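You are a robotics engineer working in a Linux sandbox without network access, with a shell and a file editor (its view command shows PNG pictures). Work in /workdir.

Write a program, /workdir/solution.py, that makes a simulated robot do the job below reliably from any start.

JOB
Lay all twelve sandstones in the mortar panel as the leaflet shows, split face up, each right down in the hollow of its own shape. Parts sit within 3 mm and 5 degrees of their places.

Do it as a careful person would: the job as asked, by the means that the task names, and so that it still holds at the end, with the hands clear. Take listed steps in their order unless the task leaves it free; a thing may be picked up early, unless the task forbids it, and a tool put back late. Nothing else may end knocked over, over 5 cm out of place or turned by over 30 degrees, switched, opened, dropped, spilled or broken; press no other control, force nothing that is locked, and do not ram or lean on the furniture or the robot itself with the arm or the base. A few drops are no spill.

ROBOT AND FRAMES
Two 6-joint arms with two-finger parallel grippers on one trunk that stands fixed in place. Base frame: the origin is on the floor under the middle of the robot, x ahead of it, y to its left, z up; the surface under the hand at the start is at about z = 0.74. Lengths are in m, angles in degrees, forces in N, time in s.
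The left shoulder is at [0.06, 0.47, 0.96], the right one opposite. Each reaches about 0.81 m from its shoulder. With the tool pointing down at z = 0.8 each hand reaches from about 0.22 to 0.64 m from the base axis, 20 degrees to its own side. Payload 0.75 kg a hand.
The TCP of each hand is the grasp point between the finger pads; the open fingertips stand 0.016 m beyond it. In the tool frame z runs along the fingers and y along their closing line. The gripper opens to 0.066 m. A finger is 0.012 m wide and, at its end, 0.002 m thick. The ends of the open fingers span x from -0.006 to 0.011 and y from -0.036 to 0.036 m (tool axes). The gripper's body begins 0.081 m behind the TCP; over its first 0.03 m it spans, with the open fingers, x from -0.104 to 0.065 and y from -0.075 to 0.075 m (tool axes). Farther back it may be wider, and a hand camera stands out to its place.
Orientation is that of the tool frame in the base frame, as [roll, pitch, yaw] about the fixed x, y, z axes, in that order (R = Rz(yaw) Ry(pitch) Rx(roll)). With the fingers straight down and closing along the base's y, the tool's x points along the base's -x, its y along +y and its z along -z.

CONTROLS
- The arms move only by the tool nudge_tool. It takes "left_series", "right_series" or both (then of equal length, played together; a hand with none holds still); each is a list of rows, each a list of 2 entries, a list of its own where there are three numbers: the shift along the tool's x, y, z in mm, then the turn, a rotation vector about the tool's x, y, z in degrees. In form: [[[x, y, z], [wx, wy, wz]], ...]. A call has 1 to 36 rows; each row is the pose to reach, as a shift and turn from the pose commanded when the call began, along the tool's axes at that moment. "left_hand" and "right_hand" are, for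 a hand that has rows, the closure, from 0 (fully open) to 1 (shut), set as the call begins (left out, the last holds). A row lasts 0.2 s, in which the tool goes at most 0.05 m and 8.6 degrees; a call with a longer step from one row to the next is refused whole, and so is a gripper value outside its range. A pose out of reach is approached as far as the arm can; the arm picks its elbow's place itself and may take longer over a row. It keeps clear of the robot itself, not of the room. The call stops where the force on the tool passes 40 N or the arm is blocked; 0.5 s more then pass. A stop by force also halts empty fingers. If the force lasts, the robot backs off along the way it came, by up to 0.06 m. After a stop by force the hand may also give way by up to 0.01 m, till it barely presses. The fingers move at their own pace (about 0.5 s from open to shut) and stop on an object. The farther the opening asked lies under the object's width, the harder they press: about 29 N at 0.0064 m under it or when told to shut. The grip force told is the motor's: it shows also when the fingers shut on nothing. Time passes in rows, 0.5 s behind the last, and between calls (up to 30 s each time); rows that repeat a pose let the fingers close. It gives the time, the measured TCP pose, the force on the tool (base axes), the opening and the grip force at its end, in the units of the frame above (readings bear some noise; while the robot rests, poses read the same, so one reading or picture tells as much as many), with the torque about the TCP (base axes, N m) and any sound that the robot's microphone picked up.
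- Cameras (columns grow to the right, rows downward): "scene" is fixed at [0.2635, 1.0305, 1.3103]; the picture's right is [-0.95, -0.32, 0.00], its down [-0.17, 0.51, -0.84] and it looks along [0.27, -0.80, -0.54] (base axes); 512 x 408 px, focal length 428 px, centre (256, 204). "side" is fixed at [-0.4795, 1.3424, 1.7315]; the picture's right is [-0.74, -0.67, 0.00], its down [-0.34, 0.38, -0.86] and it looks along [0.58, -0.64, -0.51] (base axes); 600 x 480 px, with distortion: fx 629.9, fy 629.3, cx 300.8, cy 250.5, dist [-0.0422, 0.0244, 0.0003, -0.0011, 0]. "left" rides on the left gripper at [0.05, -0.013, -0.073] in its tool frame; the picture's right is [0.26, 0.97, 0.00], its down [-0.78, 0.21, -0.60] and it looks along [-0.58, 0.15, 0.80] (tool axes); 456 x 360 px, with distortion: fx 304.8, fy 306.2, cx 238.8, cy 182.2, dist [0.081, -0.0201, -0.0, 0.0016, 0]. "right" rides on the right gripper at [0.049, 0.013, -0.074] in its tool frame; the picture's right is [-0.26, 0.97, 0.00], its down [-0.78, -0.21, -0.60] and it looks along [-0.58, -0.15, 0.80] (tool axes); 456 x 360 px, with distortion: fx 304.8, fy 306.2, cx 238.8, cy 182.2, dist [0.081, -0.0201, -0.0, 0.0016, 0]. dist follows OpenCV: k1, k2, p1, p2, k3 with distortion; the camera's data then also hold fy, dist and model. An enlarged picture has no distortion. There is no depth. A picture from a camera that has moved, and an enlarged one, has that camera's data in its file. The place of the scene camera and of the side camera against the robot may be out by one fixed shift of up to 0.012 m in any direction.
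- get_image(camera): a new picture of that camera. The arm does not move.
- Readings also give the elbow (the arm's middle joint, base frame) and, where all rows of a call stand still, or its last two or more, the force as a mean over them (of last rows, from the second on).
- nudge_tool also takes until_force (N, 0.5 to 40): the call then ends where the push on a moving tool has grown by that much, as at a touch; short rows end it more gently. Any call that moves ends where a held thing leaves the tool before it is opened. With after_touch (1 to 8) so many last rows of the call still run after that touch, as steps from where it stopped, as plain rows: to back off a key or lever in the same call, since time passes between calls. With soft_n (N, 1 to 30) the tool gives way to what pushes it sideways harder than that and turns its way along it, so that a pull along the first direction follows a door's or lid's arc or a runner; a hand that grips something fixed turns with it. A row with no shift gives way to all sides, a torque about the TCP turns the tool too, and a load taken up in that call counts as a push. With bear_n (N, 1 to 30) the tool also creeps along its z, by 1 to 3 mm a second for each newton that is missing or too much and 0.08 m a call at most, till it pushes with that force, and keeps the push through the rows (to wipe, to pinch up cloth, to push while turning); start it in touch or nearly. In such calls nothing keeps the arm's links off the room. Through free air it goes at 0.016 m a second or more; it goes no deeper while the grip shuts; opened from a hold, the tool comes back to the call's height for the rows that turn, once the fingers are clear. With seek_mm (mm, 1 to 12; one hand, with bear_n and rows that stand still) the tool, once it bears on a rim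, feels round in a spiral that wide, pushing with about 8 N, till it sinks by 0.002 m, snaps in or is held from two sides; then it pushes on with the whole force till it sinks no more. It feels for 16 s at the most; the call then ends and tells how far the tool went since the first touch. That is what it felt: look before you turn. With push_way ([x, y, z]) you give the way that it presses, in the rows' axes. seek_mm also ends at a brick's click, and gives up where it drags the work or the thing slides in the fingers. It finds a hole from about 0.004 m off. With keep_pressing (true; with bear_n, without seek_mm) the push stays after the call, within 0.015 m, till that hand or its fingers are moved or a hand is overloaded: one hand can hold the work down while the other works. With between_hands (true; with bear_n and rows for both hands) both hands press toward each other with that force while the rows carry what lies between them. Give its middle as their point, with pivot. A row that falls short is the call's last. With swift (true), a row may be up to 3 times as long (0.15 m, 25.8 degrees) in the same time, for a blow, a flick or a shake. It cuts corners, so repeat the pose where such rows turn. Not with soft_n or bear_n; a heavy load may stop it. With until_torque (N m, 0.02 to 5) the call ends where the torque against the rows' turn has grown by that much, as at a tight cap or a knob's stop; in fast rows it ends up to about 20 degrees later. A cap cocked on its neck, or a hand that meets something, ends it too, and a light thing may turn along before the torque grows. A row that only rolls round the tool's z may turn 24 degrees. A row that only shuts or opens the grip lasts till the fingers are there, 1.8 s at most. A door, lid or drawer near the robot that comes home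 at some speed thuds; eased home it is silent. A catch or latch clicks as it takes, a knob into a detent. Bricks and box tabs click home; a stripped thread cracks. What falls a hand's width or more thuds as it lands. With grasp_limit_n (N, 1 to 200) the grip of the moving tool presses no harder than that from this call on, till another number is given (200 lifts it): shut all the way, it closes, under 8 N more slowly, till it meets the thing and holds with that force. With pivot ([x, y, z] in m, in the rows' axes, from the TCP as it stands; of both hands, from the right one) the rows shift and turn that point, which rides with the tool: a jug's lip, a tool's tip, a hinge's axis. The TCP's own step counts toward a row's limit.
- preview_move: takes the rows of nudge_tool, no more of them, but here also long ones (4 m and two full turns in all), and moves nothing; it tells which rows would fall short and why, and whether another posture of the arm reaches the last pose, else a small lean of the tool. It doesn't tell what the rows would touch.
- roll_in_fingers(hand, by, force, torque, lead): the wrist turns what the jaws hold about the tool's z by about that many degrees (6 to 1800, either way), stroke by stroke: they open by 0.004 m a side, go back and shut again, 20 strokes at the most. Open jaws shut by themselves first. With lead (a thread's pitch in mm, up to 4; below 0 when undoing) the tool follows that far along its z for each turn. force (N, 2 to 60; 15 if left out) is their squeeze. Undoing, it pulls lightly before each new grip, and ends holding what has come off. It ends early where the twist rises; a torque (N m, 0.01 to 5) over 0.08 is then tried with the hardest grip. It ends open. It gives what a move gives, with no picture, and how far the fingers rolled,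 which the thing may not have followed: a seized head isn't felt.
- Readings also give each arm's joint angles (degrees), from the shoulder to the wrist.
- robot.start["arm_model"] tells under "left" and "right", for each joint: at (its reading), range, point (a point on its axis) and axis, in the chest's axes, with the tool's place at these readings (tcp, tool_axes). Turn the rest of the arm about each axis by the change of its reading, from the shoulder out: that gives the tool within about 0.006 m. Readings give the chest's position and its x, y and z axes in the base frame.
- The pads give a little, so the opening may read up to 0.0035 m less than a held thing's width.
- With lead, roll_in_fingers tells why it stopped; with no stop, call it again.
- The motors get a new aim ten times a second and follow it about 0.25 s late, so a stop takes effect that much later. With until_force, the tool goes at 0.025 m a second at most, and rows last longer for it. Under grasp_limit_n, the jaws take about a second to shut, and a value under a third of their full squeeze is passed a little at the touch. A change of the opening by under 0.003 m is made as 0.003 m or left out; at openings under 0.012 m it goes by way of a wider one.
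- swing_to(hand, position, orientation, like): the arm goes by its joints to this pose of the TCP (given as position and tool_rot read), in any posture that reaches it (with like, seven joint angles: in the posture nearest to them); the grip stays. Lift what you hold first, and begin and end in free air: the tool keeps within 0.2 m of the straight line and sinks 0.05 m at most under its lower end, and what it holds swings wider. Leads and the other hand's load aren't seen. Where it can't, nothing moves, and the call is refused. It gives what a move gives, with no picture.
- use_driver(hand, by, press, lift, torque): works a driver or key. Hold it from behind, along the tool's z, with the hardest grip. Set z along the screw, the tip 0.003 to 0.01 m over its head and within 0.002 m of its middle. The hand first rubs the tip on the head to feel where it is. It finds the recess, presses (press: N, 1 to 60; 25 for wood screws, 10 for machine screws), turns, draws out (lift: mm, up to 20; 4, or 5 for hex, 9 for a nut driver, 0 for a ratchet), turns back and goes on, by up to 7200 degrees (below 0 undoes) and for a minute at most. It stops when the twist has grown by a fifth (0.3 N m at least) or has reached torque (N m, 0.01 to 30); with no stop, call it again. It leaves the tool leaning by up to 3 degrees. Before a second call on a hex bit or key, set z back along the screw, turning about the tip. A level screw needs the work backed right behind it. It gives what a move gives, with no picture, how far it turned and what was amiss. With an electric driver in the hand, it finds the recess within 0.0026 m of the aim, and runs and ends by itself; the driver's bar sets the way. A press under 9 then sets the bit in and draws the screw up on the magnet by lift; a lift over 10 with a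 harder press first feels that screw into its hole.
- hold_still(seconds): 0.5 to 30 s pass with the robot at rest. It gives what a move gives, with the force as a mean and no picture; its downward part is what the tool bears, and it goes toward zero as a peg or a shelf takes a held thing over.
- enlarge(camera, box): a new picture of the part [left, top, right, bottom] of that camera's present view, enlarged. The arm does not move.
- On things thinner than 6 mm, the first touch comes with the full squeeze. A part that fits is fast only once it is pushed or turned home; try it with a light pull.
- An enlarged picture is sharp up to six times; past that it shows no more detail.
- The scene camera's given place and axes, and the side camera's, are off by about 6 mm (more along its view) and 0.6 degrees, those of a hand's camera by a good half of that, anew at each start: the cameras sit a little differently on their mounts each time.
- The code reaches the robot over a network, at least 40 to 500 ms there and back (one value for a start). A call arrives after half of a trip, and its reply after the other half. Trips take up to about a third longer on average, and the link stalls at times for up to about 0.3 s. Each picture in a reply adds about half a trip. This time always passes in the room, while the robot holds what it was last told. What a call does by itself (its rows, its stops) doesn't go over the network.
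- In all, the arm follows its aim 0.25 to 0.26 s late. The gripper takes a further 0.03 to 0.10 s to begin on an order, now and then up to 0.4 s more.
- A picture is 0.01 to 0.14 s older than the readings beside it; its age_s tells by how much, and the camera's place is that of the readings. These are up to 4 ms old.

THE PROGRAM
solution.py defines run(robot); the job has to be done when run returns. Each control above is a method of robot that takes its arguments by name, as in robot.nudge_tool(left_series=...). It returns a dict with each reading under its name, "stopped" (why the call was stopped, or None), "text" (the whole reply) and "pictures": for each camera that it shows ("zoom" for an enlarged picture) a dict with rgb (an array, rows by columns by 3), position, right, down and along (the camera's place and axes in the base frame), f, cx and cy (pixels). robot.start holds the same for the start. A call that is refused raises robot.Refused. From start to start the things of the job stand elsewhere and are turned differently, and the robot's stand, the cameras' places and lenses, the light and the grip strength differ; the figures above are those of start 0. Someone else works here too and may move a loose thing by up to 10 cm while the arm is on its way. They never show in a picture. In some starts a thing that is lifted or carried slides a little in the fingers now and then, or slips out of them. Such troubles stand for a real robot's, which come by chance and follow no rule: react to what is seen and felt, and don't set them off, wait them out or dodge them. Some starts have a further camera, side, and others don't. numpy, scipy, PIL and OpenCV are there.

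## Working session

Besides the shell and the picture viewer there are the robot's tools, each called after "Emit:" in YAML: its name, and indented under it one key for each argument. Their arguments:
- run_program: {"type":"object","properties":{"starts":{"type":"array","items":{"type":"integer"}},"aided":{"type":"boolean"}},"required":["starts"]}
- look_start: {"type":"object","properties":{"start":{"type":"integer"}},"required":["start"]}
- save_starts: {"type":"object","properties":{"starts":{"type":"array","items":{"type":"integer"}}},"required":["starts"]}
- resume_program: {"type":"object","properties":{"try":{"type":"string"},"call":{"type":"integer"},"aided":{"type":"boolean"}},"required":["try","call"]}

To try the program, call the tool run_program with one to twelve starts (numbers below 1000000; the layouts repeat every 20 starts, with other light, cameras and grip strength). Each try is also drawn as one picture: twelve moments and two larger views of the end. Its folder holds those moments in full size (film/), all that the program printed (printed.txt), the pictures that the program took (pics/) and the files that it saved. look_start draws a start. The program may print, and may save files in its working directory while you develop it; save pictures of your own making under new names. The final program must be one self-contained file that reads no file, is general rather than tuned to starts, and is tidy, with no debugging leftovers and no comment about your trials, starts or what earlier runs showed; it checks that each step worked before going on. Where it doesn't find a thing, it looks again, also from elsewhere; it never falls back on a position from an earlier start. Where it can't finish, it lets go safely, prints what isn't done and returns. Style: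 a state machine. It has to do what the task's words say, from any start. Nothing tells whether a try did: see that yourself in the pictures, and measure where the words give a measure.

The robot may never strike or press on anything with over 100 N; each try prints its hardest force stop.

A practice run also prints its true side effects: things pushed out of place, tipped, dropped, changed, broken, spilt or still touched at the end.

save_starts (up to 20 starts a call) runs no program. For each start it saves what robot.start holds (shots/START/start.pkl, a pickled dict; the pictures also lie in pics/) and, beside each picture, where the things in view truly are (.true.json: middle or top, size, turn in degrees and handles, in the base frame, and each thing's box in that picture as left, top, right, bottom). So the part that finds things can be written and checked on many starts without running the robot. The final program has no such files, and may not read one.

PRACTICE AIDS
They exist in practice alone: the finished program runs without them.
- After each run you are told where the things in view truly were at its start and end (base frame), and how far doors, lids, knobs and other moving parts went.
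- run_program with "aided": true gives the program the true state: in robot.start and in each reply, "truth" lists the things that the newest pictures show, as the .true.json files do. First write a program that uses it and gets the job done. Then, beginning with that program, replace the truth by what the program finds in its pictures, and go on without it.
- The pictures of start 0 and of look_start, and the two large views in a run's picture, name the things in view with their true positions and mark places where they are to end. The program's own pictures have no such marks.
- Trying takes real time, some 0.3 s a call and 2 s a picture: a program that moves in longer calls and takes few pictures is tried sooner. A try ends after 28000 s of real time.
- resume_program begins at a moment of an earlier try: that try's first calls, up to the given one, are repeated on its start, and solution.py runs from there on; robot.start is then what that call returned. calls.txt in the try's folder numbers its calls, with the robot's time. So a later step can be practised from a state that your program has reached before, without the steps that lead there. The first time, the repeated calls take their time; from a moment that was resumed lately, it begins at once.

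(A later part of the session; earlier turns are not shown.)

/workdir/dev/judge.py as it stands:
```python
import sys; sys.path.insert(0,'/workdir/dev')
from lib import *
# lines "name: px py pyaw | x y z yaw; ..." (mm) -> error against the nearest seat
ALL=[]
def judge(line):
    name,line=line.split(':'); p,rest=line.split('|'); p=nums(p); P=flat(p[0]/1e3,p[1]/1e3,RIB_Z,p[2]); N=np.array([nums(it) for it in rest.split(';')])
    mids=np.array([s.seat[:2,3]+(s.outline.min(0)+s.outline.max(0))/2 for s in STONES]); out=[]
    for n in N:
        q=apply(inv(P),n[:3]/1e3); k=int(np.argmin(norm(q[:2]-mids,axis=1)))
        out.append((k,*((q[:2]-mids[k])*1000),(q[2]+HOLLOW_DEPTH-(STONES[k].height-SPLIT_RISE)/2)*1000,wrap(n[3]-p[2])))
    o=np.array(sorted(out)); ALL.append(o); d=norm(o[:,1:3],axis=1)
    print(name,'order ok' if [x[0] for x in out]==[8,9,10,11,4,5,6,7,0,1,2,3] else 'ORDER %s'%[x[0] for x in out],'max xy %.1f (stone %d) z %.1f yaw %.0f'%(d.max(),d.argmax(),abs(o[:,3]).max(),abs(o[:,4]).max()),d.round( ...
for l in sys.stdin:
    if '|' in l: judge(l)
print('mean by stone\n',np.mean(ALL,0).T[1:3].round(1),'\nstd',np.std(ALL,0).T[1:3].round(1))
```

Emit:
run_program:
  starts: [76,77,78,79,80,81,86,93,94,95,107,128]

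```text
start 76: the program ran to its end; ended at 1629 s after 685 calls; force stops 0; side effects: none; picture: runs/040_start76/film.png
truly, at the start (base frame, m): mortar panel middle [0.503, 0.18, 0.753], turned -92.0 degrees; orange sandstone middle [0.384, -0.263, 0.764], turned 65.0 degrees; cream sandstone middle [0.51, 0.58, 0.764], turned 55.0 degrees; brown sandstone middle [0.669, -0.187, 0.765], turned -12.0 degrees; yellow sandstone middle [0.68, 0.63, 0.762], turned -138.0 degrees; beige sandstone middle [0.489, -0.256, 0.764], turned 94.0 degrees; red sandstone middle [0.53, -0.093, 0.765], turned -93.0 degrees; yellow sandstone middle [0.407, 0.57, 0.764], turned 24.0 degrees; cream sandstone middle [0.636, 0.483, 0.764], turned -72.0 degrees; brown sandstone middle [0.622, -0.093, 0.765], turned -86.0 degrees; yellow sandstone middle [0.412, 0.478, 0.764], turned -129.0 degrees; beige sandstone middle [0.54, 0.457, 0.764], turned 96.0 degrees; orange sandstone middle [0.46, -0.139, 0.765], turned 161.0 degrees; second stone board middle [0.53, -0.155, 0.746], turned -90.0 degrees; teal t-shirt middle [0.445, -0.448, 0.762], its own corners (two of the hem, then the upper outer ends) [[0.468, -0.499, 0.743], [0.439, -0.444, 0.742], [0.507, -0.416, 0.741], [0.33, -0.492, 0.741]], the middle of its top edge [0.41, -0.403, 0.742], 22% lying open
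truly, at the end (base frame, m): mortar panel middle [0.503, 0.18, 0.753], turned -92.0 degrees; orange sandstone middle [0.452, 0.291, 0.765], turned -92.0 degrees; cream sandstone middle [0.449, 0.212, 0.765], turned -92.0 degrees; brown sandstone middle [0.449, 0.138, 0.766], turned -92.0 degrees; yellow sandstone middle [0.445, 0.058, 0.765], turned -91.0 degrees; beige sandstone middle [0.512, 0.306, 0.765], turned -92.0 degrees; red sandstone middle [0.51, 0.221, 0.766], turned -91.0 degrees; yellow sandstone middle [0.507, 0.135, 0.765], turned -91.0 degrees; cream sandstone middle [0.504, 0.064, 0.765], turned -91.0 degrees; brown sandstone middle [0.565, 0.297, 0.766], turned -91.0 degrees; yellow sandstone middle [0.564, 0.22, 0.765], turned -92.0 degrees; beige sandstone middle [0.561, 0.134, 0.765], turned -92.0 degrees; orange sandstone middle [0.56, 0.053, 0.766], turned -92.0 degrees; teal t-shirt middle [0.445, -0.448, 0.762], its own corners (two of the hem, then the upper outer ends) [[0.468, -0.499, 0.743], [0.439, -0.444, 0.742], [0.507, -0.416, 0.741], [0.33, -0.492, 0.741]], the middle of its top edge [0.41, -0.403, 0.742], 22% lying open; first stone board middle [0.536, 0.52, 0.746], turned -86.0 degrees; second stone board middle [0.53, -0.155, 0.746], turned -90.0 degrees
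The orange stone (row 3, place 1) has slipped out of the fingers; looking for it.
The brown stone (row 3, place 3) has slipped out of the fingers; looking for it.
All twelve stones are laid.

start 77: the program ran to its end; ended at 1370 s after 560 calls; force stops 0; side effects: none; picture: runs/040_start77/film.png
truly, at the start (base frame, m): mortar panel middle [0.5, 0.18, 0.753], turned -90.0 degrees; orange sandstone middle [0.394, -0.276, 0.764], turned -125.0 degrees; cream sandstone middle [0.498, 0.584, 0.764], turned 90.0 degrees; brown sandstone middle [0.624, -0.278, 0.765], turned -137.0 degrees; yellow sandstone middle [0.59, 0.588, 0.764], turned -92.0 degrees; beige sandstone middle [0.523, -0.149, 0.764], turned 43.0 degrees; red sandstone middle [0.525, -0.064, 0.765], turned -17.0 degrees; yellow sandstone middle [0.33, 0.619, 0.759], turned -165.0 degrees; cream sandstone middle [0.648, 0.497, 0.764], turned 20.0 degrees; brown sandstone middle [0.649, -0.134, 0.765], turned -125.0 degrees; yellow sandstone middle [0.408, 0.527, 0.764], turned -174.0 degrees; beige sandstone middle [0.53, 0.448, 0.764], turned -65.0 degrees; orange sandstone middle [0.413, -0.078, 0.765], turned -29.0 degrees; second stone board middle [0.53, -0.155, 0.746], turned -90.0 degrees; teal t-shirt middle [0.445, -0.448, 0.762], its own corners (two of the hem, then the upper outer ends) [[0.468, -0.499, 0.743], [0.439, -0.444, 0.742], [0.507, -0.416, 0.741], [0.33, -0.492, 0.741]], the middle of its top edge [0.41, -0.403, 0.742], 22% lying open
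truly, at the end (base frame, m): mortar panel middle [0.5, 0.18, 0.753], turned -90.0 degrees; orange sandstone middle [0.447, 0.288, 0.765], turned -90.0 degrees; cream sandstone middle [0.446, 0.209, 0.765], turned -90.0 degrees; brown sandstone middle [0.446, 0.136, 0.766], turned -90.0 degrees; yellow sandstone middle [0.446, 0.056, 0.765], turned -90.0 degrees; beige sandstone middle [0.504, 0.304, 0.765], turned -89.0 degrees; red sandstone middle [0.506, 0.221, 0.766], turned -90.0 degrees; yellow sandstone middle [0.504, 0.133, 0.765], turned -88.0 degrees; cream sandstone middle [0.503, 0.062, 0.765], turned -90.0 degrees; brown sandstone middle [0.559, 0.297, 0.766], turned -90.0 degrees; yellow sandstone middle [0.56, 0.222, 0.765], turned -91.0 degrees; beige sandstone middle [0.558, 0.134, 0.765], turned -90.0 degrees; orange sandstone middle [0.558, 0.053, 0.766], turned -90.0 degrees; teal t-shirt middle [0.445, -0.448, 0.762], its own corners (two of the hem, then the upper outer ends) [[0.468, -0.499, 0.743], [0.439, -0.444, 0.742], [0.507, -0.416, 0.741], [0.33, -0.492, 0.741]], the middle of its top edge [0.41, -0.403, 0.742], 22% lying open; first stone board middle [0.501, 0.521, 0.746], turned -87.0 degrees
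All twelve stones are laid.

start 78: the program ran to its end; ended at 1775 s after 700 calls; force stops 0; side effects: none; picture: runs/040_start78/film.png
truly, at the start (base frame, m): mortar panel middle [0.457, 0.282, 0.753], turned -30.0 degrees; orange sandstone middle [0.41, -0.149, 0.764], turned 84.0 degrees; cream sandstone middle [0.521, 0.705, 0.764], turned 87.0 degrees; brown sandstone middle [0.66, -0.174, 0.765], turned -74.0 degrees; yellow sandstone middle [0.635, 0.748, 0.764], turned 160.0 degrees; beige sandstone middle [0.496, -0.158, 0.764], turned 91.0 degrees; red sandstone middle [0.53, 0.007, 0.765], turned -93.0 degrees; yellow sandstone middle [0.353, 0.693, 0.758], turned 19.0 degrees; cream sandstone middle [0.629, 0.53, 0.764], turned -18.0 degrees; brown sandstone middle [0.598, 0.046, 0.765], turned -107.0 degrees; yellow sandstone middle [0.39, 0.541, 0.764], turned -159.0 degrees; beige sandstone middle [0.467, 0.621, 0.764], turned -175.0 degrees; orange sandstone middle [0.438, 0.007, 0.765], turned -95.0 degrees; sandstone leaflet middle [0.795, 0.29, 0.873], turned -92.0 degrees; first stone board middle [0.52, 0.643, 0.746], turned -90.0 degrees; second stone board middle [0.53, -0.055, 0.746], turned -90.0 degrees
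truly, at the end (base frame, m): mortar panel middle [0.457, 0.282, 0.753], turned -30.0 degrees; orange sandstone middle [0.335, 0.289, 0.765], turned -30.0 degrees; cream sandstone middle [0.403, 0.249, 0.765], turned -30.0 degrees; brown sandstone middle [0.469, 0.212, 0.766], turned -30.0 degrees; yellow sandstone middle [0.537, 0.174, 0.765], turned -29.0 degrees; beige sandstone middle [0.35, 0.348, 0.765], turned -30.0 degrees; red sandstone middle [0.423, 0.305, 0.766], turned -30.0 degrees; yellow sandstone middle [0.498, 0.263, 0.765], turned -30.0 degrees; cream sandstone middle [0.56, 0.228, 0.765], turned -30.0 degrees; brown sandstone middle [0.384, 0.391, 0.766], turned -30.0 degrees; yellow sandstone middle [0.448, 0.353, 0.765], turned -30.0 degrees; beige sandstone middle [0.525, 0.31, 0.765], turned -30.0 degrees; orange sandstone middle [0.597, 0.27, 0.766], turned -30.0 degrees; teal t-shirt middle [0.445, -0.348, 0.762], its own corners (two of the hem, then the upper outer ends) [[0.468, -0.399, 0.743], [0.439, -0.344, 0.742], [0.507, -0.316, 0.741], [0.33, -0.392, 0.741]], the middle of its top edge [0.41, -0.303, 0.742], 22% lying open; first stone board middle [0.52, 0.643, 0.746], turned -90.0 degrees
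All twelve stones are laid.

start 79: the program ran to its end; ended at 1706 s after 640 calls; force stops 0; side effects: none; picture: runs/040_start79/film.png
truly, at the start (base frame, m): mortar panel middle [0.493, 0.133, 0.753], turned 10.0 degrees; orange sandstone middle [0.412, -0.296, 0.764], turned 25.0 degrees; cream sandstone middle [0.539, 0.538, 0.764], turned 86.0 degrees; brown sandstone middle [0.657, -0.315, 0.765], turned 69.0 degrees; yellow sandstone middle [0.63, 0.537, 0.764], turned -96.0 degrees; beige sandstone middle [0.56, -0.298, 0.764], turned -146.0 degrees; red sandstone middle [0.531, -0.155, 0.765], turned -108.0 degrees; yellow sandstone middle [0.453, 0.504, 0.764], turned -162.0 degrees; cream sandstone middle [0.652, 0.401, 0.764], turned 48.0 degrees; brown sandstone middle [0.618, -0.112, 0.765], turned -80.0 degrees; yellow sandstone middle [0.346, 0.382, 0.752], turned -3.0 degrees; beige sandstone middle [0.479, 0.401, 0.764], turned 163.0 degrees; orange sandstone middle [0.416, -0.142, 0.765], turned 103.0 degrees; second stone board middle [0.53, -0.205, 0.746], turned -90.0 degrees; teal t-shirt middle [0.445, -0.498, 0.762], its own corners (two of the hem, then the upper outer ends) [[0.469, -0.548, 0.743], [0.44, -0.494, 0.742], [0.507, -0.465, 0.741], [0.33, -0.542, 0.741]], the middle of its top edge [0.41, -0.452, 0.742], 22% lying open
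truly, at the end (base frame, m): mortar panel middle [0.493, 0.133, 0.753], turned 10.0 degrees; orange sandstone middle [0.396, 0.059, 0.765], turned 10.0 degrees; cream sandstone middle [0.475, 0.074, 0.765], turned 10.0 degrees; brown sandstone middle [0.547, 0.088, 0.766], turned 10.0 degrees; yellow sandstone middle [0.623, 0.101, 0.765], turned 10.0 degrees; beige sandstone middle [0.37, 0.115, 0.765], turned 10.0 degrees; red sandstone middle [0.452, 0.13, 0.766], turned 10.0 degrees; yellow sandstone middle [0.539, 0.146, 0.765], turned 10.0 degrees; cream sandstone middle [0.607, 0.159, 0.765], turned 10.0 degrees; brown sandstone middle [0.368, 0.171, 0.766], turned 10.0 degrees; yellow sandstone middle [0.442, 0.184, 0.765], turned 10.0 degrees; beige sandstone middle [0.528, 0.2, 0.765], turned 10.0 degrees; orange sandstone middle [0.608, 0.214, 0.766], turned 10.0 degrees; teal t-shirt middle [0.445, -0.498, 0.762], its own corners (two of the hem, then the upper outer ends) [[0.469, -0.548, 0.743], [0.44, -0.494, 0.742], [0.507, -0.465, 0.741], [0.33, -0.542, 0.741]], the middle of its top edge [0.41, -0.452, 0.742], 22% lying open; first stone board middle [0.538, 0.476, 0.746], turned -91.0 degrees; second stone board middle [0.53, -0.205, 0.746], turned -90.0 degrees
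All twelve stones are laid.

start 80: the program ran to its end; ended at 1513 s after 663 calls; force stops 0; side effects: none; picture: runs/040_start80/film.png
truly, at the start (base frame, m): mortar panel middle [0.483, 0.192, 0.753], turned -30.0 degrees; orange sandstone middle [0.383, -0.211, 0.764], turned -63.0 degrees; cream sandstone middle [0.551, 0.622, 0.764], turned -144.0 degrees; brown sandstone middle [0.667, -0.212, 0.764], turned -130.0 degrees; yellow sandstone middle [0.675, 0.617, 0.764], turned 54.0 degrees; beige sandstone middle [0.563, -0.271, 0.764], turned -91.0 degrees; red sandstone middle [0.517, -0.083, 0.765], turned -93.0 degrees; yellow sandstone middle [0.395, 0.615, 0.764], turned -48.0 degrees; cream sandstone middle [0.663, 0.509, 0.764], turned 128.0 degrees; brown sandstone middle [0.636, -0.114, 0.765], turned 166.0 degrees; yellow sandstone middle [0.445, 0.427, 0.764], turned -107.0 degrees; beige sandstone middle [0.557, 0.513, 0.764], turned -2.0 degrees; orange sandstone middle [0.382, -0.091, 0.765], turned 14.0 degrees; second stone board middle [0.518, -0.145, 0.746], turned -90.0 degrees; teal t-shirt middle [0.445, -0.448, 0.762], its own corners (two of the hem, then the upper outer ends) [[0.468, -0.499, 0.743], [0.439, -0.444, 0.742], [0.507, -0.416, 0.741], [0.33, -0.492, 0.741]], the middle of its top edge [0.41, -0.403, 0.742], 22% lying open
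truly, at the end (base frame, m): mortar panel middle [0.483, 0.192, 0.753], turned -31.0 degrees; orange sandstone middle [0.362, 0.201, 0.765], turned -31.0 degrees; cream sandstone middle [0.43, 0.161, 0.765], turned -30.0 degrees; brown sandstone middle [0.494, 0.122, 0.766], turned -31.0 degrees; yellow sandstone middle [0.561, 0.081, 0.765], turned -30.0 degrees; beige sandstone middle [0.378, 0.261, 0.765], turned -31.0 degrees; red sandstone middle [0.451, 0.216, 0.766], turned -30.0 degrees; yellow sandstone middle [0.526, 0.172, 0.765], turned -31.0 degrees; cream sandstone middle [0.586, 0.136, 0.765], turned -31.0 degrees; brown sandstone middle [0.41, 0.302, 0.766], turned -30.0 degrees; yellow sandstone middle [0.478, 0.263, 0.765], turned -31.0 degrees; beige sandstone middle [0.551, 0.219, 0.765], turned -30.0 degrees; orange sandstone middle [0.623, 0.179, 0.766], turned -31.0 degrees; teal t-shirt middle [0.445, -0.448, 0.762], its own corners (two of the hem, then the upper outer ends) [[0.468, -0.499, 0.743], [0.439, -0.444, 0.742], [0.507, -0.416, 0.741], [0.33, -0.492, 0.741]], the middle of its top edge [0.41, -0.403, 0.742], 22% lying open; first stone board middle [0.53, 0.515, 0.746], turned -90.0 degrees
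The orange stone (row 1, place 4) has slipped out of the fingers; looking for it.
All twelve stones are laid.

start 81: the program ran to its end; ended at 1635 s after 683 calls; force stops 0; side effects: none; picture: runs/040_start81/film.png
truly, at the start (base frame, m): mortar panel middle [0.503, 0.187, 0.753], turned -94.0 degrees; orange sandstone middle [0.469, -0.228, 0.764], turned -90.0 degrees; cream sandstone middle [0.529, 0.589, 0.764], turned 86.0 degrees; brown sandstone middle [0.635, -0.284, 0.765], turned -49.0 degrees; yellow sandstone middle [0.653, 0.606, 0.764], turned -101.0 degrees; beige sandstone middle [0.538, -0.224, 0.764], turned 92.0 degrees; red sandstone middle [0.589, -0.048, 0.765], turned -172.0 degrees; yellow sandstone middle [0.447, 0.555, 0.764], turned -174.0 degrees; cream sandstone middle [0.641, 0.482, 0.764], turned 122.0 degrees; brown sandstone middle [0.641, -0.138, 0.765], turned 98.0 degrees; yellow sandstone middle [0.435, 0.438, 0.764], turned -24.0 degrees; beige sandstone middle [0.528, 0.464, 0.764], turned 91.0 degrees; orange sandstone middle [0.39, -0.109, 0.762], turned 73.0 degrees; second stone board middle [0.54, -0.161, 0.746], turned -92.0 degrees; teal t-shirt middle [0.445, -0.448, 0.762], its own corners (two of the hem, then the upper outer ends) [[0.469, -0.498, 0.743], [0.439, -0.444, 0.742], [0.507, -0.415, 0.741], [0.33, -0.492, 0.741]], the middle of its top edge [0.41, -0.402, 0.742], 22% lying open
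truly, at the end (base frame, m): mortar panel middle [0.503, 0.187, 0.753], turned -94.0 degrees; orange sandstone middle [0.456, 0.298, 0.765], turned -94.0 degrees; cream sandstone middle [0.45, 0.221, 0.765], turned -94.0 degrees; brown sandstone middle [0.445, 0.146, 0.766], turned -94.0 degrees; yellow sandstone middle [0.442, 0.068, 0.765], turned -94.0 degrees; beige sandstone middle [0.515, 0.311, 0.765], turned -94.0 degrees; red sandstone middle [0.511, 0.226, 0.766], turned -94.0 degrees; yellow sandstone middle [0.505, 0.141, 0.765], turned -93.0 degrees; cream sandstone middle [0.501, 0.071, 0.765], turned -93.0 degrees; brown sandstone middle [0.57, 0.301, 0.766], turned -93.0 degrees; yellow sandstone middle [0.564, 0.224, 0.765], turned -94.0 degrees; beige sandstone middle [0.559, 0.138, 0.765], turned -94.0 degrees; orange sandstone middle [0.553, 0.058, 0.766], turned -94.0 degrees; teal t-shirt middle [0.445, -0.448, 0.762], its own corners (two of the hem, then the upper outer ends) [[0.469, -0.498, 0.743], [0.439, -0.444, 0.742], [0.507, -0.415, 0.741], [0.33, -0.492, 0.741]], the middle of its top edge [0.41, -0.402, 0.742], 22% lying open; first stone board middle [0.529, 0.527, 0.746], turned -91.0 degrees
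The yellow stone (row 3, place 4) has slipped out of the fingers; looking for it.
All twelve stones are laid.

start 86: the program ran to its end; ended at 1529 s after 629 calls; force stops 0; side effects: none; picture: runs/040_start86/film.png
truly, at the start (base frame, m): mortar panel middle [0.5, 0.13, 0.753], turned -90.0 degrees; orange sandstone middle [0.412, -0.256, 0.764], turned -150.0 degrees; cream sandstone middle [0.519, 0.521, 0.764], turned 91.0 degrees; brown sandstone middle [0.642, -0.254, 0.765], turned 118.0 degrees; yellow sandstone middle [0.622, 0.528, 0.764], turned -95.0 degrees; beige sandstone middle [0.533, -0.341, 0.763], turned -50.0 degrees; red sandstone middle [0.551, -0.113, 0.765], turned 6.0 degrees; yellow sandstone middle [0.393, 0.569, 0.764], turned 144.0 degrees; cream sandstone middle [0.645, 0.347, 0.764], turned 79.0 degrees; brown sandstone middle [0.681, -0.154, 0.763], turned -177.0 degrees; yellow sandstone middle [0.448, 0.462, 0.764], turned -90.0 degrees; beige sandstone middle [0.53, 0.403, 0.764], turned 92.0 degrees; orange sandstone middle [0.438, -0.142, 0.765], turned -95.0 degrees; second stone board middle [0.53, -0.205, 0.746], turned -90.0 degrees; first stone board middle [0.53, 0.465, 0.746], turned -90.0 degrees; sandstone leaflet middle [0.791, 0.163, 0.873], turned -89.0 degrees
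truly, at the end (base frame, m): mortar panel middle [0.482, 0.142, 0.753], turned -90.0 degrees; orange sandstone middle [0.427, 0.249, 0.765], turned -90.0 degrees; cream sandstone middle [0.429, 0.172, 0.765], turned -90.0 degrees; brown sandstone middle [0.428, 0.099, 0.766], turned -90.0 degrees; yellow sandstone middle [0.427, 0.02, 0.765], turned -91.0 degrees; beige sandstone middle [0.487, 0.265, 0.765], turned -90.0 degrees; red sandstone middle [0.487, 0.182, 0.766], turned -90.0 degrees; yellow sandstone middle [0.487, 0.095, 0.765], turned -90.0 degrees; cream sandstone middle [0.486, 0.025, 0.765], turned -91.0 degrees; brown sandstone middle [0.541, 0.258, 0.766], turned -90.0 degrees; yellow sandstone middle [0.541, 0.182, 0.765], turned -91.0 degrees; beige sandstone middle [0.541, 0.095, 0.765], turned -91.0 degrees; orange sandstone middle [0.541, 0.016, 0.766], turned -90.0 degrees; teal t-shirt middle [0.445, -0.498, 0.762], its own corners (two of the hem, then the upper outer ends) [[0.469, -0.548, 0.743], [0.44, -0.494, 0.742], [0.507, -0.465, 0.741], [0.33, -0.542, 0.741]], the middle of its top edge [0.41, -0.452, 0.742], 22% lying open; first stone board middle [0.53, 0.465, 0.746], turned -90.0 degrees; second stone board middle [0.53, -0.205, 0.746], turned -90.0 degrees
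All twelve stones are laid.

start 93: the program ran to its end; ended at 1489 s after 640 calls; force stops 0; side effects: none; picture: runs/040_start93/film.png
truly, at the start (base frame, m): mortar panel middle [0.474, 0.217, 0.753], turned -20.0 degrees; orange sandstone middle [0.384, -0.201, 0.763], turned 115.0 degrees; cream sandstone middle [0.53, 0.577, 0.764], turned 87.0 degrees; brown sandstone middle [0.646, -0.261, 0.765], turned 76.0 degrees; yellow sandstone middle [0.673, 0.603, 0.764], turned 157.0 degrees; beige sandstone middle [0.535, -0.241, 0.764], turned 177.0 degrees; red sandstone middle [0.526, -0.084, 0.765], turned -90.0 degrees; yellow sandstone middle [0.365, 0.587, 0.759], turned 9.0 degrees; cream sandstone middle [0.6, 0.434, 0.764], turned -118.0 degrees; brown sandstone middle [0.618, -0.078, 0.765], turned -83.0 degrees; yellow sandstone middle [0.361, 0.486, 0.752], turned 87.0 degrees; beige sandstone middle [0.485, 0.447, 0.764], turned 169.0 degrees; orange sandstone middle [0.397, -0.096, 0.765], turned 73.0 degrees; second stone board middle [0.53, -0.146, 0.746], turned -87.0 degrees; teal t-shirt middle [0.445, -0.448, 0.762], its own corners (two of the hem, then the upper outer ends) [[0.468, -0.499, 0.743], [0.439, -0.444, 0.742], [0.507, -0.416, 0.741], [0.33, -0.492, 0.741]], the middle of its top edge [0.41, -0.403, 0.742], 22% lying open
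truly, at the end (base frame, m): mortar panel middle [0.474, 0.217, 0.753], turned -20.0 degrees; orange sandstone middle [0.353, 0.204, 0.765], turned -21.0 degrees; cream sandstone middle [0.428, 0.176, 0.765], turned -20.0 degrees; brown sandstone middle [0.498, 0.151, 0.766], turned -20.0 degrees; yellow sandstone middle [0.571, 0.122, 0.765], turned -20.0 degrees; beige sandstone middle [0.36, 0.264, 0.765], turned -21.0 degrees; red sandstone middle [0.438, 0.237, 0.766], turned -20.0 degrees; yellow sandstone middle [0.519, 0.206, 0.765], turned -20.0 degrees; cream sandstone middle [0.584, 0.182, 0.765], turned -20.0 degrees; brown sandstone middle [0.383, 0.313, 0.766], turned -20.0 degrees; yellow sandstone middle [0.456, 0.285, 0.765], turned -21.0 degrees; beige sandstone middle [0.537, 0.258, 0.765], turned -20.0 degrees; orange sandstone middle [0.613, 0.229, 0.766], turned -20.0 degrees; teal t-shirt middle [0.445, -0.448, 0.762], its own corners (two of the hem, then the upper outer ends) [[0.468, -0.499, 0.743], [0.439, -0.444, 0.742], [0.507, -0.416, 0.741], [0.33, -0.492, 0.741]], the middle of its top edge [0.41, -0.403, 0.742], 22% lying open; first stone board middle [0.53, 0.515, 0.746], turned -90.0 degrees
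All twelve stones are laid.

start 94: the program ran to its end; ended at 1997 s after 766 calls; force stops 0; side effects: none; picture: runs/040_start94/film.png
truly, at the start (base frame, m): mortar panel middle [0.5, 0.13, 0.753], turned -90.0 degrees; orange sandstone middle [0.382, -0.266, 0.764], turned 145.0 degrees; cream sandstone middle [0.53, 0.527, 0.764], turned 87.0 degrees; brown sandstone middle [0.626, -0.287, 0.765], turned 114.0 degrees; yellow sandstone middle [0.681, 0.552, 0.762], turned -117.0 degrees; beige sandstone middle [0.536, -0.303, 0.764], turned 19.0 degrees; red sandstone middle [0.574, -0.149, 0.765], turned 42.0 degrees; yellow sandstone middle [0.397, 0.564, 0.764], turned -118.0 degrees; cream sandstone middle [0.657, 0.413, 0.764], turned -16.0 degrees; brown sandstone middle [0.675, -0.156, 0.762], turned -89.0 degrees; yellow sandstone middle [0.389, 0.413, 0.764], turned -87.0 degrees; beige sandstone middle [0.516, 0.425, 0.764], turned -11.0 degrees; orange sandstone middle [0.403, -0.164, 0.765], turned -115.0 degrees; second stone board middle [0.523, -0.198, 0.746], turned -89.0 degrees
truly, at the end (base frame, m): mortar panel middle [0.481, 0.142, 0.753], turned -90.0 degrees; orange sandstone middle [0.427, 0.25, 0.765], turned -90.0 degrees; cream sandstone middle [0.426, 0.172, 0.765], turned -91.0 degrees; brown sandstone middle [0.426, 0.098, 0.766], turned -90.0 degrees; yellow sandstone middle [0.426, 0.02, 0.765], turned -91.0 degrees; beige sandstone middle [0.486, 0.266, 0.765], turned -91.0 degrees; red sandstone middle [0.485, 0.183, 0.766], turned -90.0 degrees; yellow sandstone middle [0.484, 0.096, 0.765], turned -90.0 degrees; cream sandstone middle [0.484, 0.026, 0.765], turned -90.0 degrees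; brown sandstone middle [0.541, 0.26, 0.766], turned -91.0 degrees; yellow sandstone middle [0.539, 0.184, 0.765], turned -90.0 degrees; beige sandstone middle [0.539, 0.096, 0.765], turned -90.0 degrees; orange sandstone middle [0.538, 0.017, 0.766], turned -91.0 degrees; teal t-shirt middle [0.445, -0.498, 0.762], its own corners (two of the hem, then the upper outer ends) [[0.468, -0.549, 0.743], [0.439, -0.494, 0.742], [0.507, -0.466, 0.741], [0.33, -0.542, 0.741]], the middle of its top edge [0.41, -0.453, 0.742], 22% lying open; first stone board middle [0.53, 0.465, 0.746], turned -90.0 degrees; second stone board middle [0.523, -0.198, 0.746], turned -89.0 degrees
The red stone (row 2, place 2) has slipped out of the fingers; looking for it.
All twelve stones are laid.

start 95: the program ran to its end; ended at 1651 s after 661 calls; force stops 0; side effects: none; picture: runs/040_start95/film.png
truly, at the start (base frame, m): mortar panel middle [0.501, 0.14, 0.753], turned -93.0 degrees; orange sandstone middle [0.382, -0.235, 0.763], turned 18.0 degrees; cream sandstone middle [0.496, 0.578, 0.764], turned -58.0 degrees; brown sandstone middle [0.613, -0.228, 0.765], turned 11.0 degrees; yellow sandstone middle [0.622, 0.537, 0.764], turned 71.0 degrees; beige sandstone middle [0.568, -0.316, 0.764], turned -4.0 degrees; red sandstone middle [0.534, -0.129, 0.765], turned -95.0 degrees; yellow sandstone middle [0.408, 0.481, 0.764], turned -140.0 degrees; cream sandstone middle [0.628, 0.438, 0.764], turned -164.0 degrees; brown sandstone middle [0.626, -0.132, 0.765], turned -88.0 degrees; yellow sandstone middle [0.344, 0.383, 0.758], turned -72.0 degrees; beige sandstone middle [0.515, 0.41, 0.764], turned 92.0 degrees; orange sandstone middle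 [0.442, -0.127, 0.765], turned -97.0 degrees; second stone board middle [0.532, -0.192, 0.746], turned -92.0 degrees; teal t-shirt middle [0.445, -0.498, 0.762], its own corners (two of the hem, then the upper outer ends) [[0.469, -0.548, 0.743], [0.44, -0.494, 0.742], [0.507, -0.465, 0.741], [0.33, -0.542, 0.741]], the middle of its top edge [0.41, -0.452, 0.742], 22% lying open
truly, at the end (base frame, m): mortar panel middle [0.501, 0.139, 0.753], turned -93.0 degrees; orange sandstone middle [0.453, 0.251, 0.765], turned -93.0 degrees; cream sandstone middle [0.449, 0.172, 0.765], turned -93.0 degrees; brown sandstone middle [0.445, 0.098, 0.766], turned -93.0 degrees; yellow sandstone middle [0.441, 0.02, 0.765], turned -93.0 degrees; beige sandstone middle [0.513, 0.264, 0.765], turned -93.0 degrees; red sandstone middle [0.509, 0.18, 0.766], turned -93.0 degrees; yellow sandstone middle [0.503, 0.093, 0.765], turned -93.0 degrees; cream sandstone middle [0.5, 0.022, 0.765], turned -93.0 degrees; brown sandstone middle [0.565, 0.255, 0.766], turned -93.0 degrees; yellow sandstone middle [0.562, 0.178, 0.765], turned -93.0 degrees; beige sandstone middle [0.558, 0.09, 0.765], turned -93.0 degrees; orange sandstone middle [0.552, 0.009, 0.766], turned -93.0 degrees; teal t-shirt middle [0.445, -0.498, 0.762], its own corners (two of the hem, then the upper outer ends) [[0.469, -0.548, 0.743], [0.44, -0.494, 0.742], [0.507, -0.465, 0.741], [0.33, -0.542, 0.741]], the middle of its top edge [0.41, -0.452, 0.742], 22% lying open; first stone board middle [0.515, 0.472, 0.746], turned -90.0 degrees; second stone board middle [0.532, -0.192, 0.746], turned -92.0 degrees
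All twelve stones are laid.

start 107: the program ran to its end; ended at 1572 s after 637 calls; force stops 0; side effects: none; picture: runs/040_start107/film.png
truly, at the start (base frame, m): mortar panel middle [0.504, 0.139, 0.753], turned -87.0 degrees; orange sandstone middle [0.419, -0.31, 0.764], turned 149.0 degrees; cream sandstone middle [0.481, 0.521, 0.764], turned 164.0 degrees; brown sandstone middle [0.654, -0.296, 0.765], turned -110.0 degrees; yellow sandstone middle [0.68, 0.537, 0.762], turned -16.0 degrees; beige sandstone middle [0.517, -0.327, 0.764], turned 99.0 degrees; red sandstone middle [0.53, -0.142, 0.765], turned -93.0 degrees; yellow sandstone middle [0.377, 0.489, 0.762], turned -161.0 degrees; cream sandstone middle [0.643, 0.372, 0.764], turned 166.0 degrees; brown sandstone middle [0.676, -0.144, 0.765], turned -129.0 degrees; yellow sandstone middle [0.38, 0.396, 0.762], turned -105.0 degrees; beige sandstone middle [0.542, 0.394, 0.764], turned 87.0 degrees; orange sandstone middle [0.408, -0.2, 0.765], turned 166.0 degrees; second stone board middle [0.53, -0.205, 0.746], turned -90.0 degrees; teal t-shirt middle [0.445, -0.498, 0.762], its own corners (two of the hem, then the upper outer ends) [[0.469, -0.548, 0.743], [0.44, -0.494, 0.742], [0.507, -0.465, 0.741], [0.33, -0.542, 0.741]], the middle of its top edge [0.41, -0.452, 0.742], 22% lying open
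truly, at the end (base frame, m): mortar panel middle [0.485, 0.151, 0.753], turned -88.0 degrees; orange sandstone middle [0.427, 0.258, 0.765], turned -88.0 degrees; cream sandstone middle [0.43, 0.179, 0.765], turned -88.0 degrees; brown sandstone middle [0.432, 0.104, 0.766], turned -89.0 degrees; yellow sandstone middle [0.436, 0.026, 0.765], turned -88.0 degrees; beige sandstone middle [0.486, 0.276, 0.765], turned -88.0 degrees; red sandstone middle [0.489, 0.191, 0.766], turned -88.0 degrees; yellow sandstone middle [0.491, 0.105, 0.765], turned -86.0 degrees; cream sandstone middle [0.495, 0.035, 0.765], turned -88.0 degrees; brown sandstone middle [0.541, 0.271, 0.766], turned -88.0 degrees; yellow sandstone middle [0.543, 0.193, 0.765], turned -88.0 degrees; beige sandstone middle [0.545, 0.106, 0.765], turned -88.0 degrees; orange sandstone middle [0.55, 0.025, 0.766], turned -88.0 degrees; teal t-shirt middle [0.445, -0.498, 0.762], its own corners (two of the hem, then the upper outer ends) [[0.469, -0.548, 0.743], [0.44, -0.494, 0.742], [0.507, -0.465, 0.741], [0.33, -0.542, 0.741]], the middle of its top edge [0.41, -0.452, 0.742], 22% lying open; first stone board middle [0.53, 0.465, 0.746], turned -90.0 degrees; second stone board middle [0.53, -0.205, 0.746], turned -90.0 degrees
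All twelve stones are laid.

start 128: the program ran to its end; ended at 1589 s after 614 calls; force stops 0; side effects: none; picture: runs/040_start128/film.png
truly, at the start (base frame, m): mortar panel middle [0.501, 0.055, 0.753], turned -178.0 degrees; orange sandstone middle [0.442, -0.32, 0.764], turned -75.0 degrees; cream sandstone middle [0.48, 0.563, 0.764], turned -71.0 degrees; brown sandstone middle [0.683, -0.245, 0.763], turned 71.0 degrees; yellow sandstone middle [0.622, 0.528, 0.764], turned -95.0 degrees; beige sandstone middle [0.528, -0.245, 0.764], turned -177.0 degrees; red sandstone middle [0.524, -0.192, 0.765], turned 179.0 degrees; yellow sandstone middle [0.34, 0.454, 0.752], turned 99.0 degrees; cream sandstone middle [0.636, 0.351, 0.764], turned 21.0 degrees; brown sandstone middle [0.657, -0.15, 0.765], turned 6.0 degrees; yellow sandstone middle [0.426, 0.386, 0.764], turned -20.0 degrees; beige sandstone middle [0.53, 0.403, 0.764], turned 92.0 degrees; orange sandstone middle [0.39, -0.176, 0.765], turned 90.0 degrees; second stone board middle [0.53, -0.205, 0.746], turned -90.0 degrees
truly, at the end (base frame, m): mortar panel middle [0.475, 0.081, 0.753], turned -177.0 degrees; orange sandstone middle [0.579, 0.143, 0.765], turned -177.0 degrees; cream sandstone middle [0.5, 0.137, 0.765], turned -177.0 degrees; brown sandstone middle [0.427, 0.133, 0.766], turned -176.0 degrees; yellow sandstone middle [0.349, 0.128, 0.765], turned -176.0 degrees; beige sandstone middle [0.599, 0.084, 0.765], turned -176.0 degrees; red sandstone middle [0.515, 0.08, 0.766], turned -176.0 degrees; yellow sandstone middle [0.429, 0.075, 0.765], turned -177.0 degrees; cream sandstone middle [0.358, 0.069, 0.765], turned -177.0 degrees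; brown sandstone middle [0.596, 0.029, 0.766], turned -178.0 degrees; yellow sandstone middle [0.519, 0.025, 0.765], turned -177.0 degrees; beige sandstone middle [0.432, 0.02, 0.765], turned -177.0 degrees; orange sandstone middle [0.352, 0.015, 0.766], turned -177.0 degrees; teal t-shirt middle [0.445, -0.498, 0.762], its own corners (two of the hem, then the upper outer ends) [[0.469, -0.548, 0.743], [0.44, -0.494, 0.742], [0.507, -0.465, 0.741], [0.33, -0.542, 0.741]], the middle of its top edge [0.41, -0.452, 0.742], 22% lying open; first stone board middle [0.53, 0.465, 0.746], turned -90.0 degrees; second stone board middle [0.53, -0.205, 0.746], turned -90.0 degrees
All twelve stones are laid.
```

```bash
cd /workdir; cat > /tmp/j040.txt <<'E'
76: 503 180 -92 | 452 291 765 -92; 449 212 765 -92; 449 138 766 -92; 445 58 765 -91; 512 306 765 -92; 510 221 766 -91; 507 135 765 -91; 504 64 765 -91; 565 297 766 -91; 564 220 765 -92; 561 134 765 -92; 560 53 766 -92
77: 500 180 -90 | 447 288 765 -90; 446 209 765 -90; 446 136 766 -90; 446 56 765 -90; 504 304 765 -89; 506 221 766 -90; 504 133 765 -88; 503 62 765 -90; 559 297 766 -90; 560 222 765 -91; 558 134 765 -90; 558 53 766 -90
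78: 457 282 -30 | 335 289 765 -30; 403 249 765 -30; 469 212 766 -30; 537 174 765 -29; 350 348 765 -30; 423 305 766 -30; 498 263 765 -30; 560 228 765 -30; 384 391 766 -30; 448 353 765 -30; 525 310 765 -30; 597 270 766 -30
79: 493 133 10 | 396 59 765 10; 475 74 765 10; 547 88 766 10; 623 101 765 10; 370 115 765 10; 452 130 766 10; 539 146 765 10; 607 159 765 10; 368 171 766 10; 442 184 765 10; 528 200 765 10; 608 214 766 10
80: 483 192 -31 | 362 201 765 -31; 430 161 765 -30; 494 122 766 -31; 561 81 765 -30; 378 261 765 -31; 451 216 766 -30; 526 172 765 -31; 586 136 765 -31; 410 302 766 -30; 478 263 765 -31; 551 219 765 -30; 623 179 766 -31
81: 503 187 -94 | 456 298 765 -94; 450 221 765 -94; 445 146 766 -94; 442 68 765 -94; 515 311 765 -94; 511 226 766 -94; 505 141 765 -93; 501 71 765 -93; 570 301 766 -93; 564 224 765 -94; 559 138 765 -94; 553 58 766 -94
86: 482 142 -90 | 427 249 765 -90; 429 172 765 -90; 428 99 766 -90; 427 20 765 -91; 487 265 765 -90; 487 182 766 -90; 487 95 765 -90; 486 25 765 -91; 541 258 766 -90; 541 182 765 -91; 541 95 765 -91; 541 16 766 -90
93: 474 217 -20 | 353 204 765 -21; 428 176 765 -20; 498 151 766 -20; 571 122 765 -20; 360 264 765 -21; 438 237 766 -20; 519 206 765 -20; 584 182 765 -20; 383 313 766 -20; 456 285 765 -21; 537 258 765 -20; 613 229 766 -20
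94: 481 142 -90 | 427 250 765 -90; 426 172 765 -91; 426 98 766 -90; 426 20 765 -91; 486 266 765 -91; 485 183 766 -90; 484 96 765 -90; 484 26 765 -90; 541 260 766 -91; 539 184 765 -90; 539 96 765 -90; 538 17 766 -91
95: 501 139 -93 | 453 251 765 -93; 449 172 765 -93; 445 98 766 -93; 441 20 765 -93; 513 264 765 -93; 509 180 766 -93; 503 93 765 -93; 500 22 765 -93; 565 255 766 -93; 562 178 765 -93; 558 90 765 -93; 552 9 766 -93
107: 485 151 -88 | 427 258 765 -88; 430 179 765 -88; 432 104 766 -89; 436 26 765 -88; 486 276 765 -88; 489 191 766 -88; 491 105 765 -86; 495 35 765 -88; 541 271 766 -88; 543 193 765 -88; 545 106 765 -88; 550 25 766 -88
128: 475 81 -177 | 579 143 765 -177; 500 137 765 -177; 427 133 766 -176; 349 128 765 -176; 599 84 765 -176; 515 80 766 -176; 429 75 765 -177; 358 69 765 -177; 596 29 766 -178; 519 25 765 -177; 432 20 765 -177; 352 15 766 -177
E
python dev/judge.py < /tmp/j040.txt | head -12
python - <<'E'
import re,glob,numpy as np
rows=[]
for f in sorted(glob.glob('runs/040_*/notes.txt')):
    for l in open(f):
        if l.startswith('   out'):
            v=[float(x) for x in re.findall(r'-?\d+\.?\d*',l)]; rows.append(v)
            if v[0] or v[2]<-5.5 or v[5]<-9.5: print(f[5:17],l.rstrip())
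        if l.startswith('!!') and 'lost' not in l: print(f[5:17],l[:160].rstrip())
r=np.array(rows); print(len(r))
for d in (0.013,0.025,0.03):
    s=r[r[:,1]==d]; print(d,len(s),np.percentile(s[:,2],[0,1,50,99,100]),np.percentile(s[:,5],[0,1,50,100]))
E
```

```text
76 order ok max xy 3.2 (stone 3) z 0.5 yaw 1 [1.9 1.3 2.  3.2 1.6 2.1 2.  1.1 1.2 0.9 2.4 1.6]
77 order ok max xy 2.2 (stone 5) z 0.5 yaw 2 [0.5 1.4 1.  1.  0.8 2.2 0.7 1.9 1.5 0.6 1.2 1.5]
78 order ok max xy 3.1 (stone 1) z 0.5 yaw 1 [1.1 3.1 1.3 0.6 1.3 2.2 1.6 0.7 1.2 1.4 0.3 1.2]
79 order ok max xy 1.6 (stone 8) z 0.5 yaw 0 [1.  0.4 0.9 0.8 1.  1.5 1.  1.3 1.6 1.5 0.8 0.4]
80 order ok max xy 2.9 (stone 0) z 0.5 yaw 1 [2.9 0.7 1.7 2.  1.1 0.5 0.8 0.6 0.3 0.6 0.4 1.5]
81 order ok max xy 2.0 (stone 11) z 0.5 yaw 1 [0.9 0.8 1.  1.8 1.2 0.8 1.1 1.9 0.6 1.1 0.5 2. ]
86 order ok max xy 2.2 (stone 10) z 0.5 yaw 1 [1.5 1.  1.1 1.  1.7 0.7 0.7 0.5 1.2 1.6 2.2 0.8]
93 order ok max xy 2.3 (stone 5) z 0.5 yaw 1 [0.8 1.5 1.3 0.6 1.6 2.3 0.8 1.5 1.5 0.3 0.7 1.9]
94 order ok max xy 2.9 (stone 3) z 0.5 yaw 1 [1.1 1.4 1.  2.9 0.8 1.6 1.6 1.7 0.5 0.8 1.2 0.8]
95 order ok max xy 2.3 (stone 5) z 0.5 yaw 0 [2.  1.2 0.5 1.3 1.2 2.3 0.7 0.6 1.5 1.2 1.4 1. ]
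107 order ok max xy 1.9 (stone 3) z 0.5 yaw 2 [1.2 1.1 1.3 1.9 0.9 1.  0.4 1.5 1.  0.7 0.1 1.3]
128 order ok max xy 2.2 (stone 8) z 0.5 yaw 1 [1.  0.8 0.4 0.9 1.2 1.5 1.  1.5 2.2 1.5 0.1 1.2]
040_start128    out 0 0.03 -7.7 [ 1.9 -3.2 -6.5] 46.5
040_start128    out 0 0.03 -6.1 [-0.8 -0.4 -5.6] 55.6
040_start76/ !! stopped stopped in row 14 (right hand): the held thing left the tool; the commanded pose is now the measured one
040_start76/ !! trouble Interrupted('stopped in row 14 (right hand): the held thing left the tool; the commanded pose is now the measured one')
040_start76/ !! stopped stopped in row 9 (right hand): the held thing left the tool; the commanded pose is now the measured one
040_start76/ !! trouble Interrupted('stopped in row 9 (right hand): the held thing left the tool; the commanded pose is now the measured one')
040_start77/    out 0 0.025 -7.2 [ 1.2  2.2 -3.7] 66.0
040_start80/ !! stopped stopped in row 7 (left hand): the held thing left the tool; the commanded pose is now the measured one
040_start80/ !! trouble Interrupted('stopped in row 7 (left hand): the held thing left the tool; the commanded pose is now the measured one')
040_start80/    out 0 0.013 -5.7 [ 3.9  5.8 -2.3] 65.5
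040_start81/    out 0 0.03 -7.7 [ 1.5  0.3 -5.8] 46.4
040_start81/ !! stopped stopped in row 6 (left hand): the held thing left the tool; the commanded pose is now the measured one
040_start81/ !! trouble Interrupted('stopped in row 6 (left hand): the held thing left the tool; the commanded pose is now the measured one')
040_start86/    out 0 0.03 -6.2 [-0.6 -1.1 -4.9] 56.8
040_start86/    out 0 0.03 -7.9 [ 9.2  4.9 -7.1] 48.3
040_start86/    out 0 0.03 -6.6 [ 0.6  0.2 -4.9] 37.7
040_start94/ !! stopped stopped in row 6 (right hand): the held thing left the tool; the commanded pose is now the measured one
040_start94/ !! trouble Interrupted('stopped in row 6 (right hand): the held thing left the tool; the commanded pose is now the measured one')
040_start95/    out 0 0.03 -6.7 [ 5.3  1.9 -4.9] 47.4
040_start95/    out 0 0.025 -5.7 [ 3.6 -3.4 -3.4] 43.3
687
0.013 231 [-5.7  -5.03  0.7   5.36  7.  ] [-4.7  -4.45 -2.8  -0.9 ]
0.025 231 [-7.2  -5.04  0.7   6.31  7.2 ] [-5.5 -4.5 -2.6 -0.9]
0.03 225 [-7.9   -7.46  -0.9    4.528  5.6  ] [-7.1   -6.676 -4.8   -2.5  ]
```

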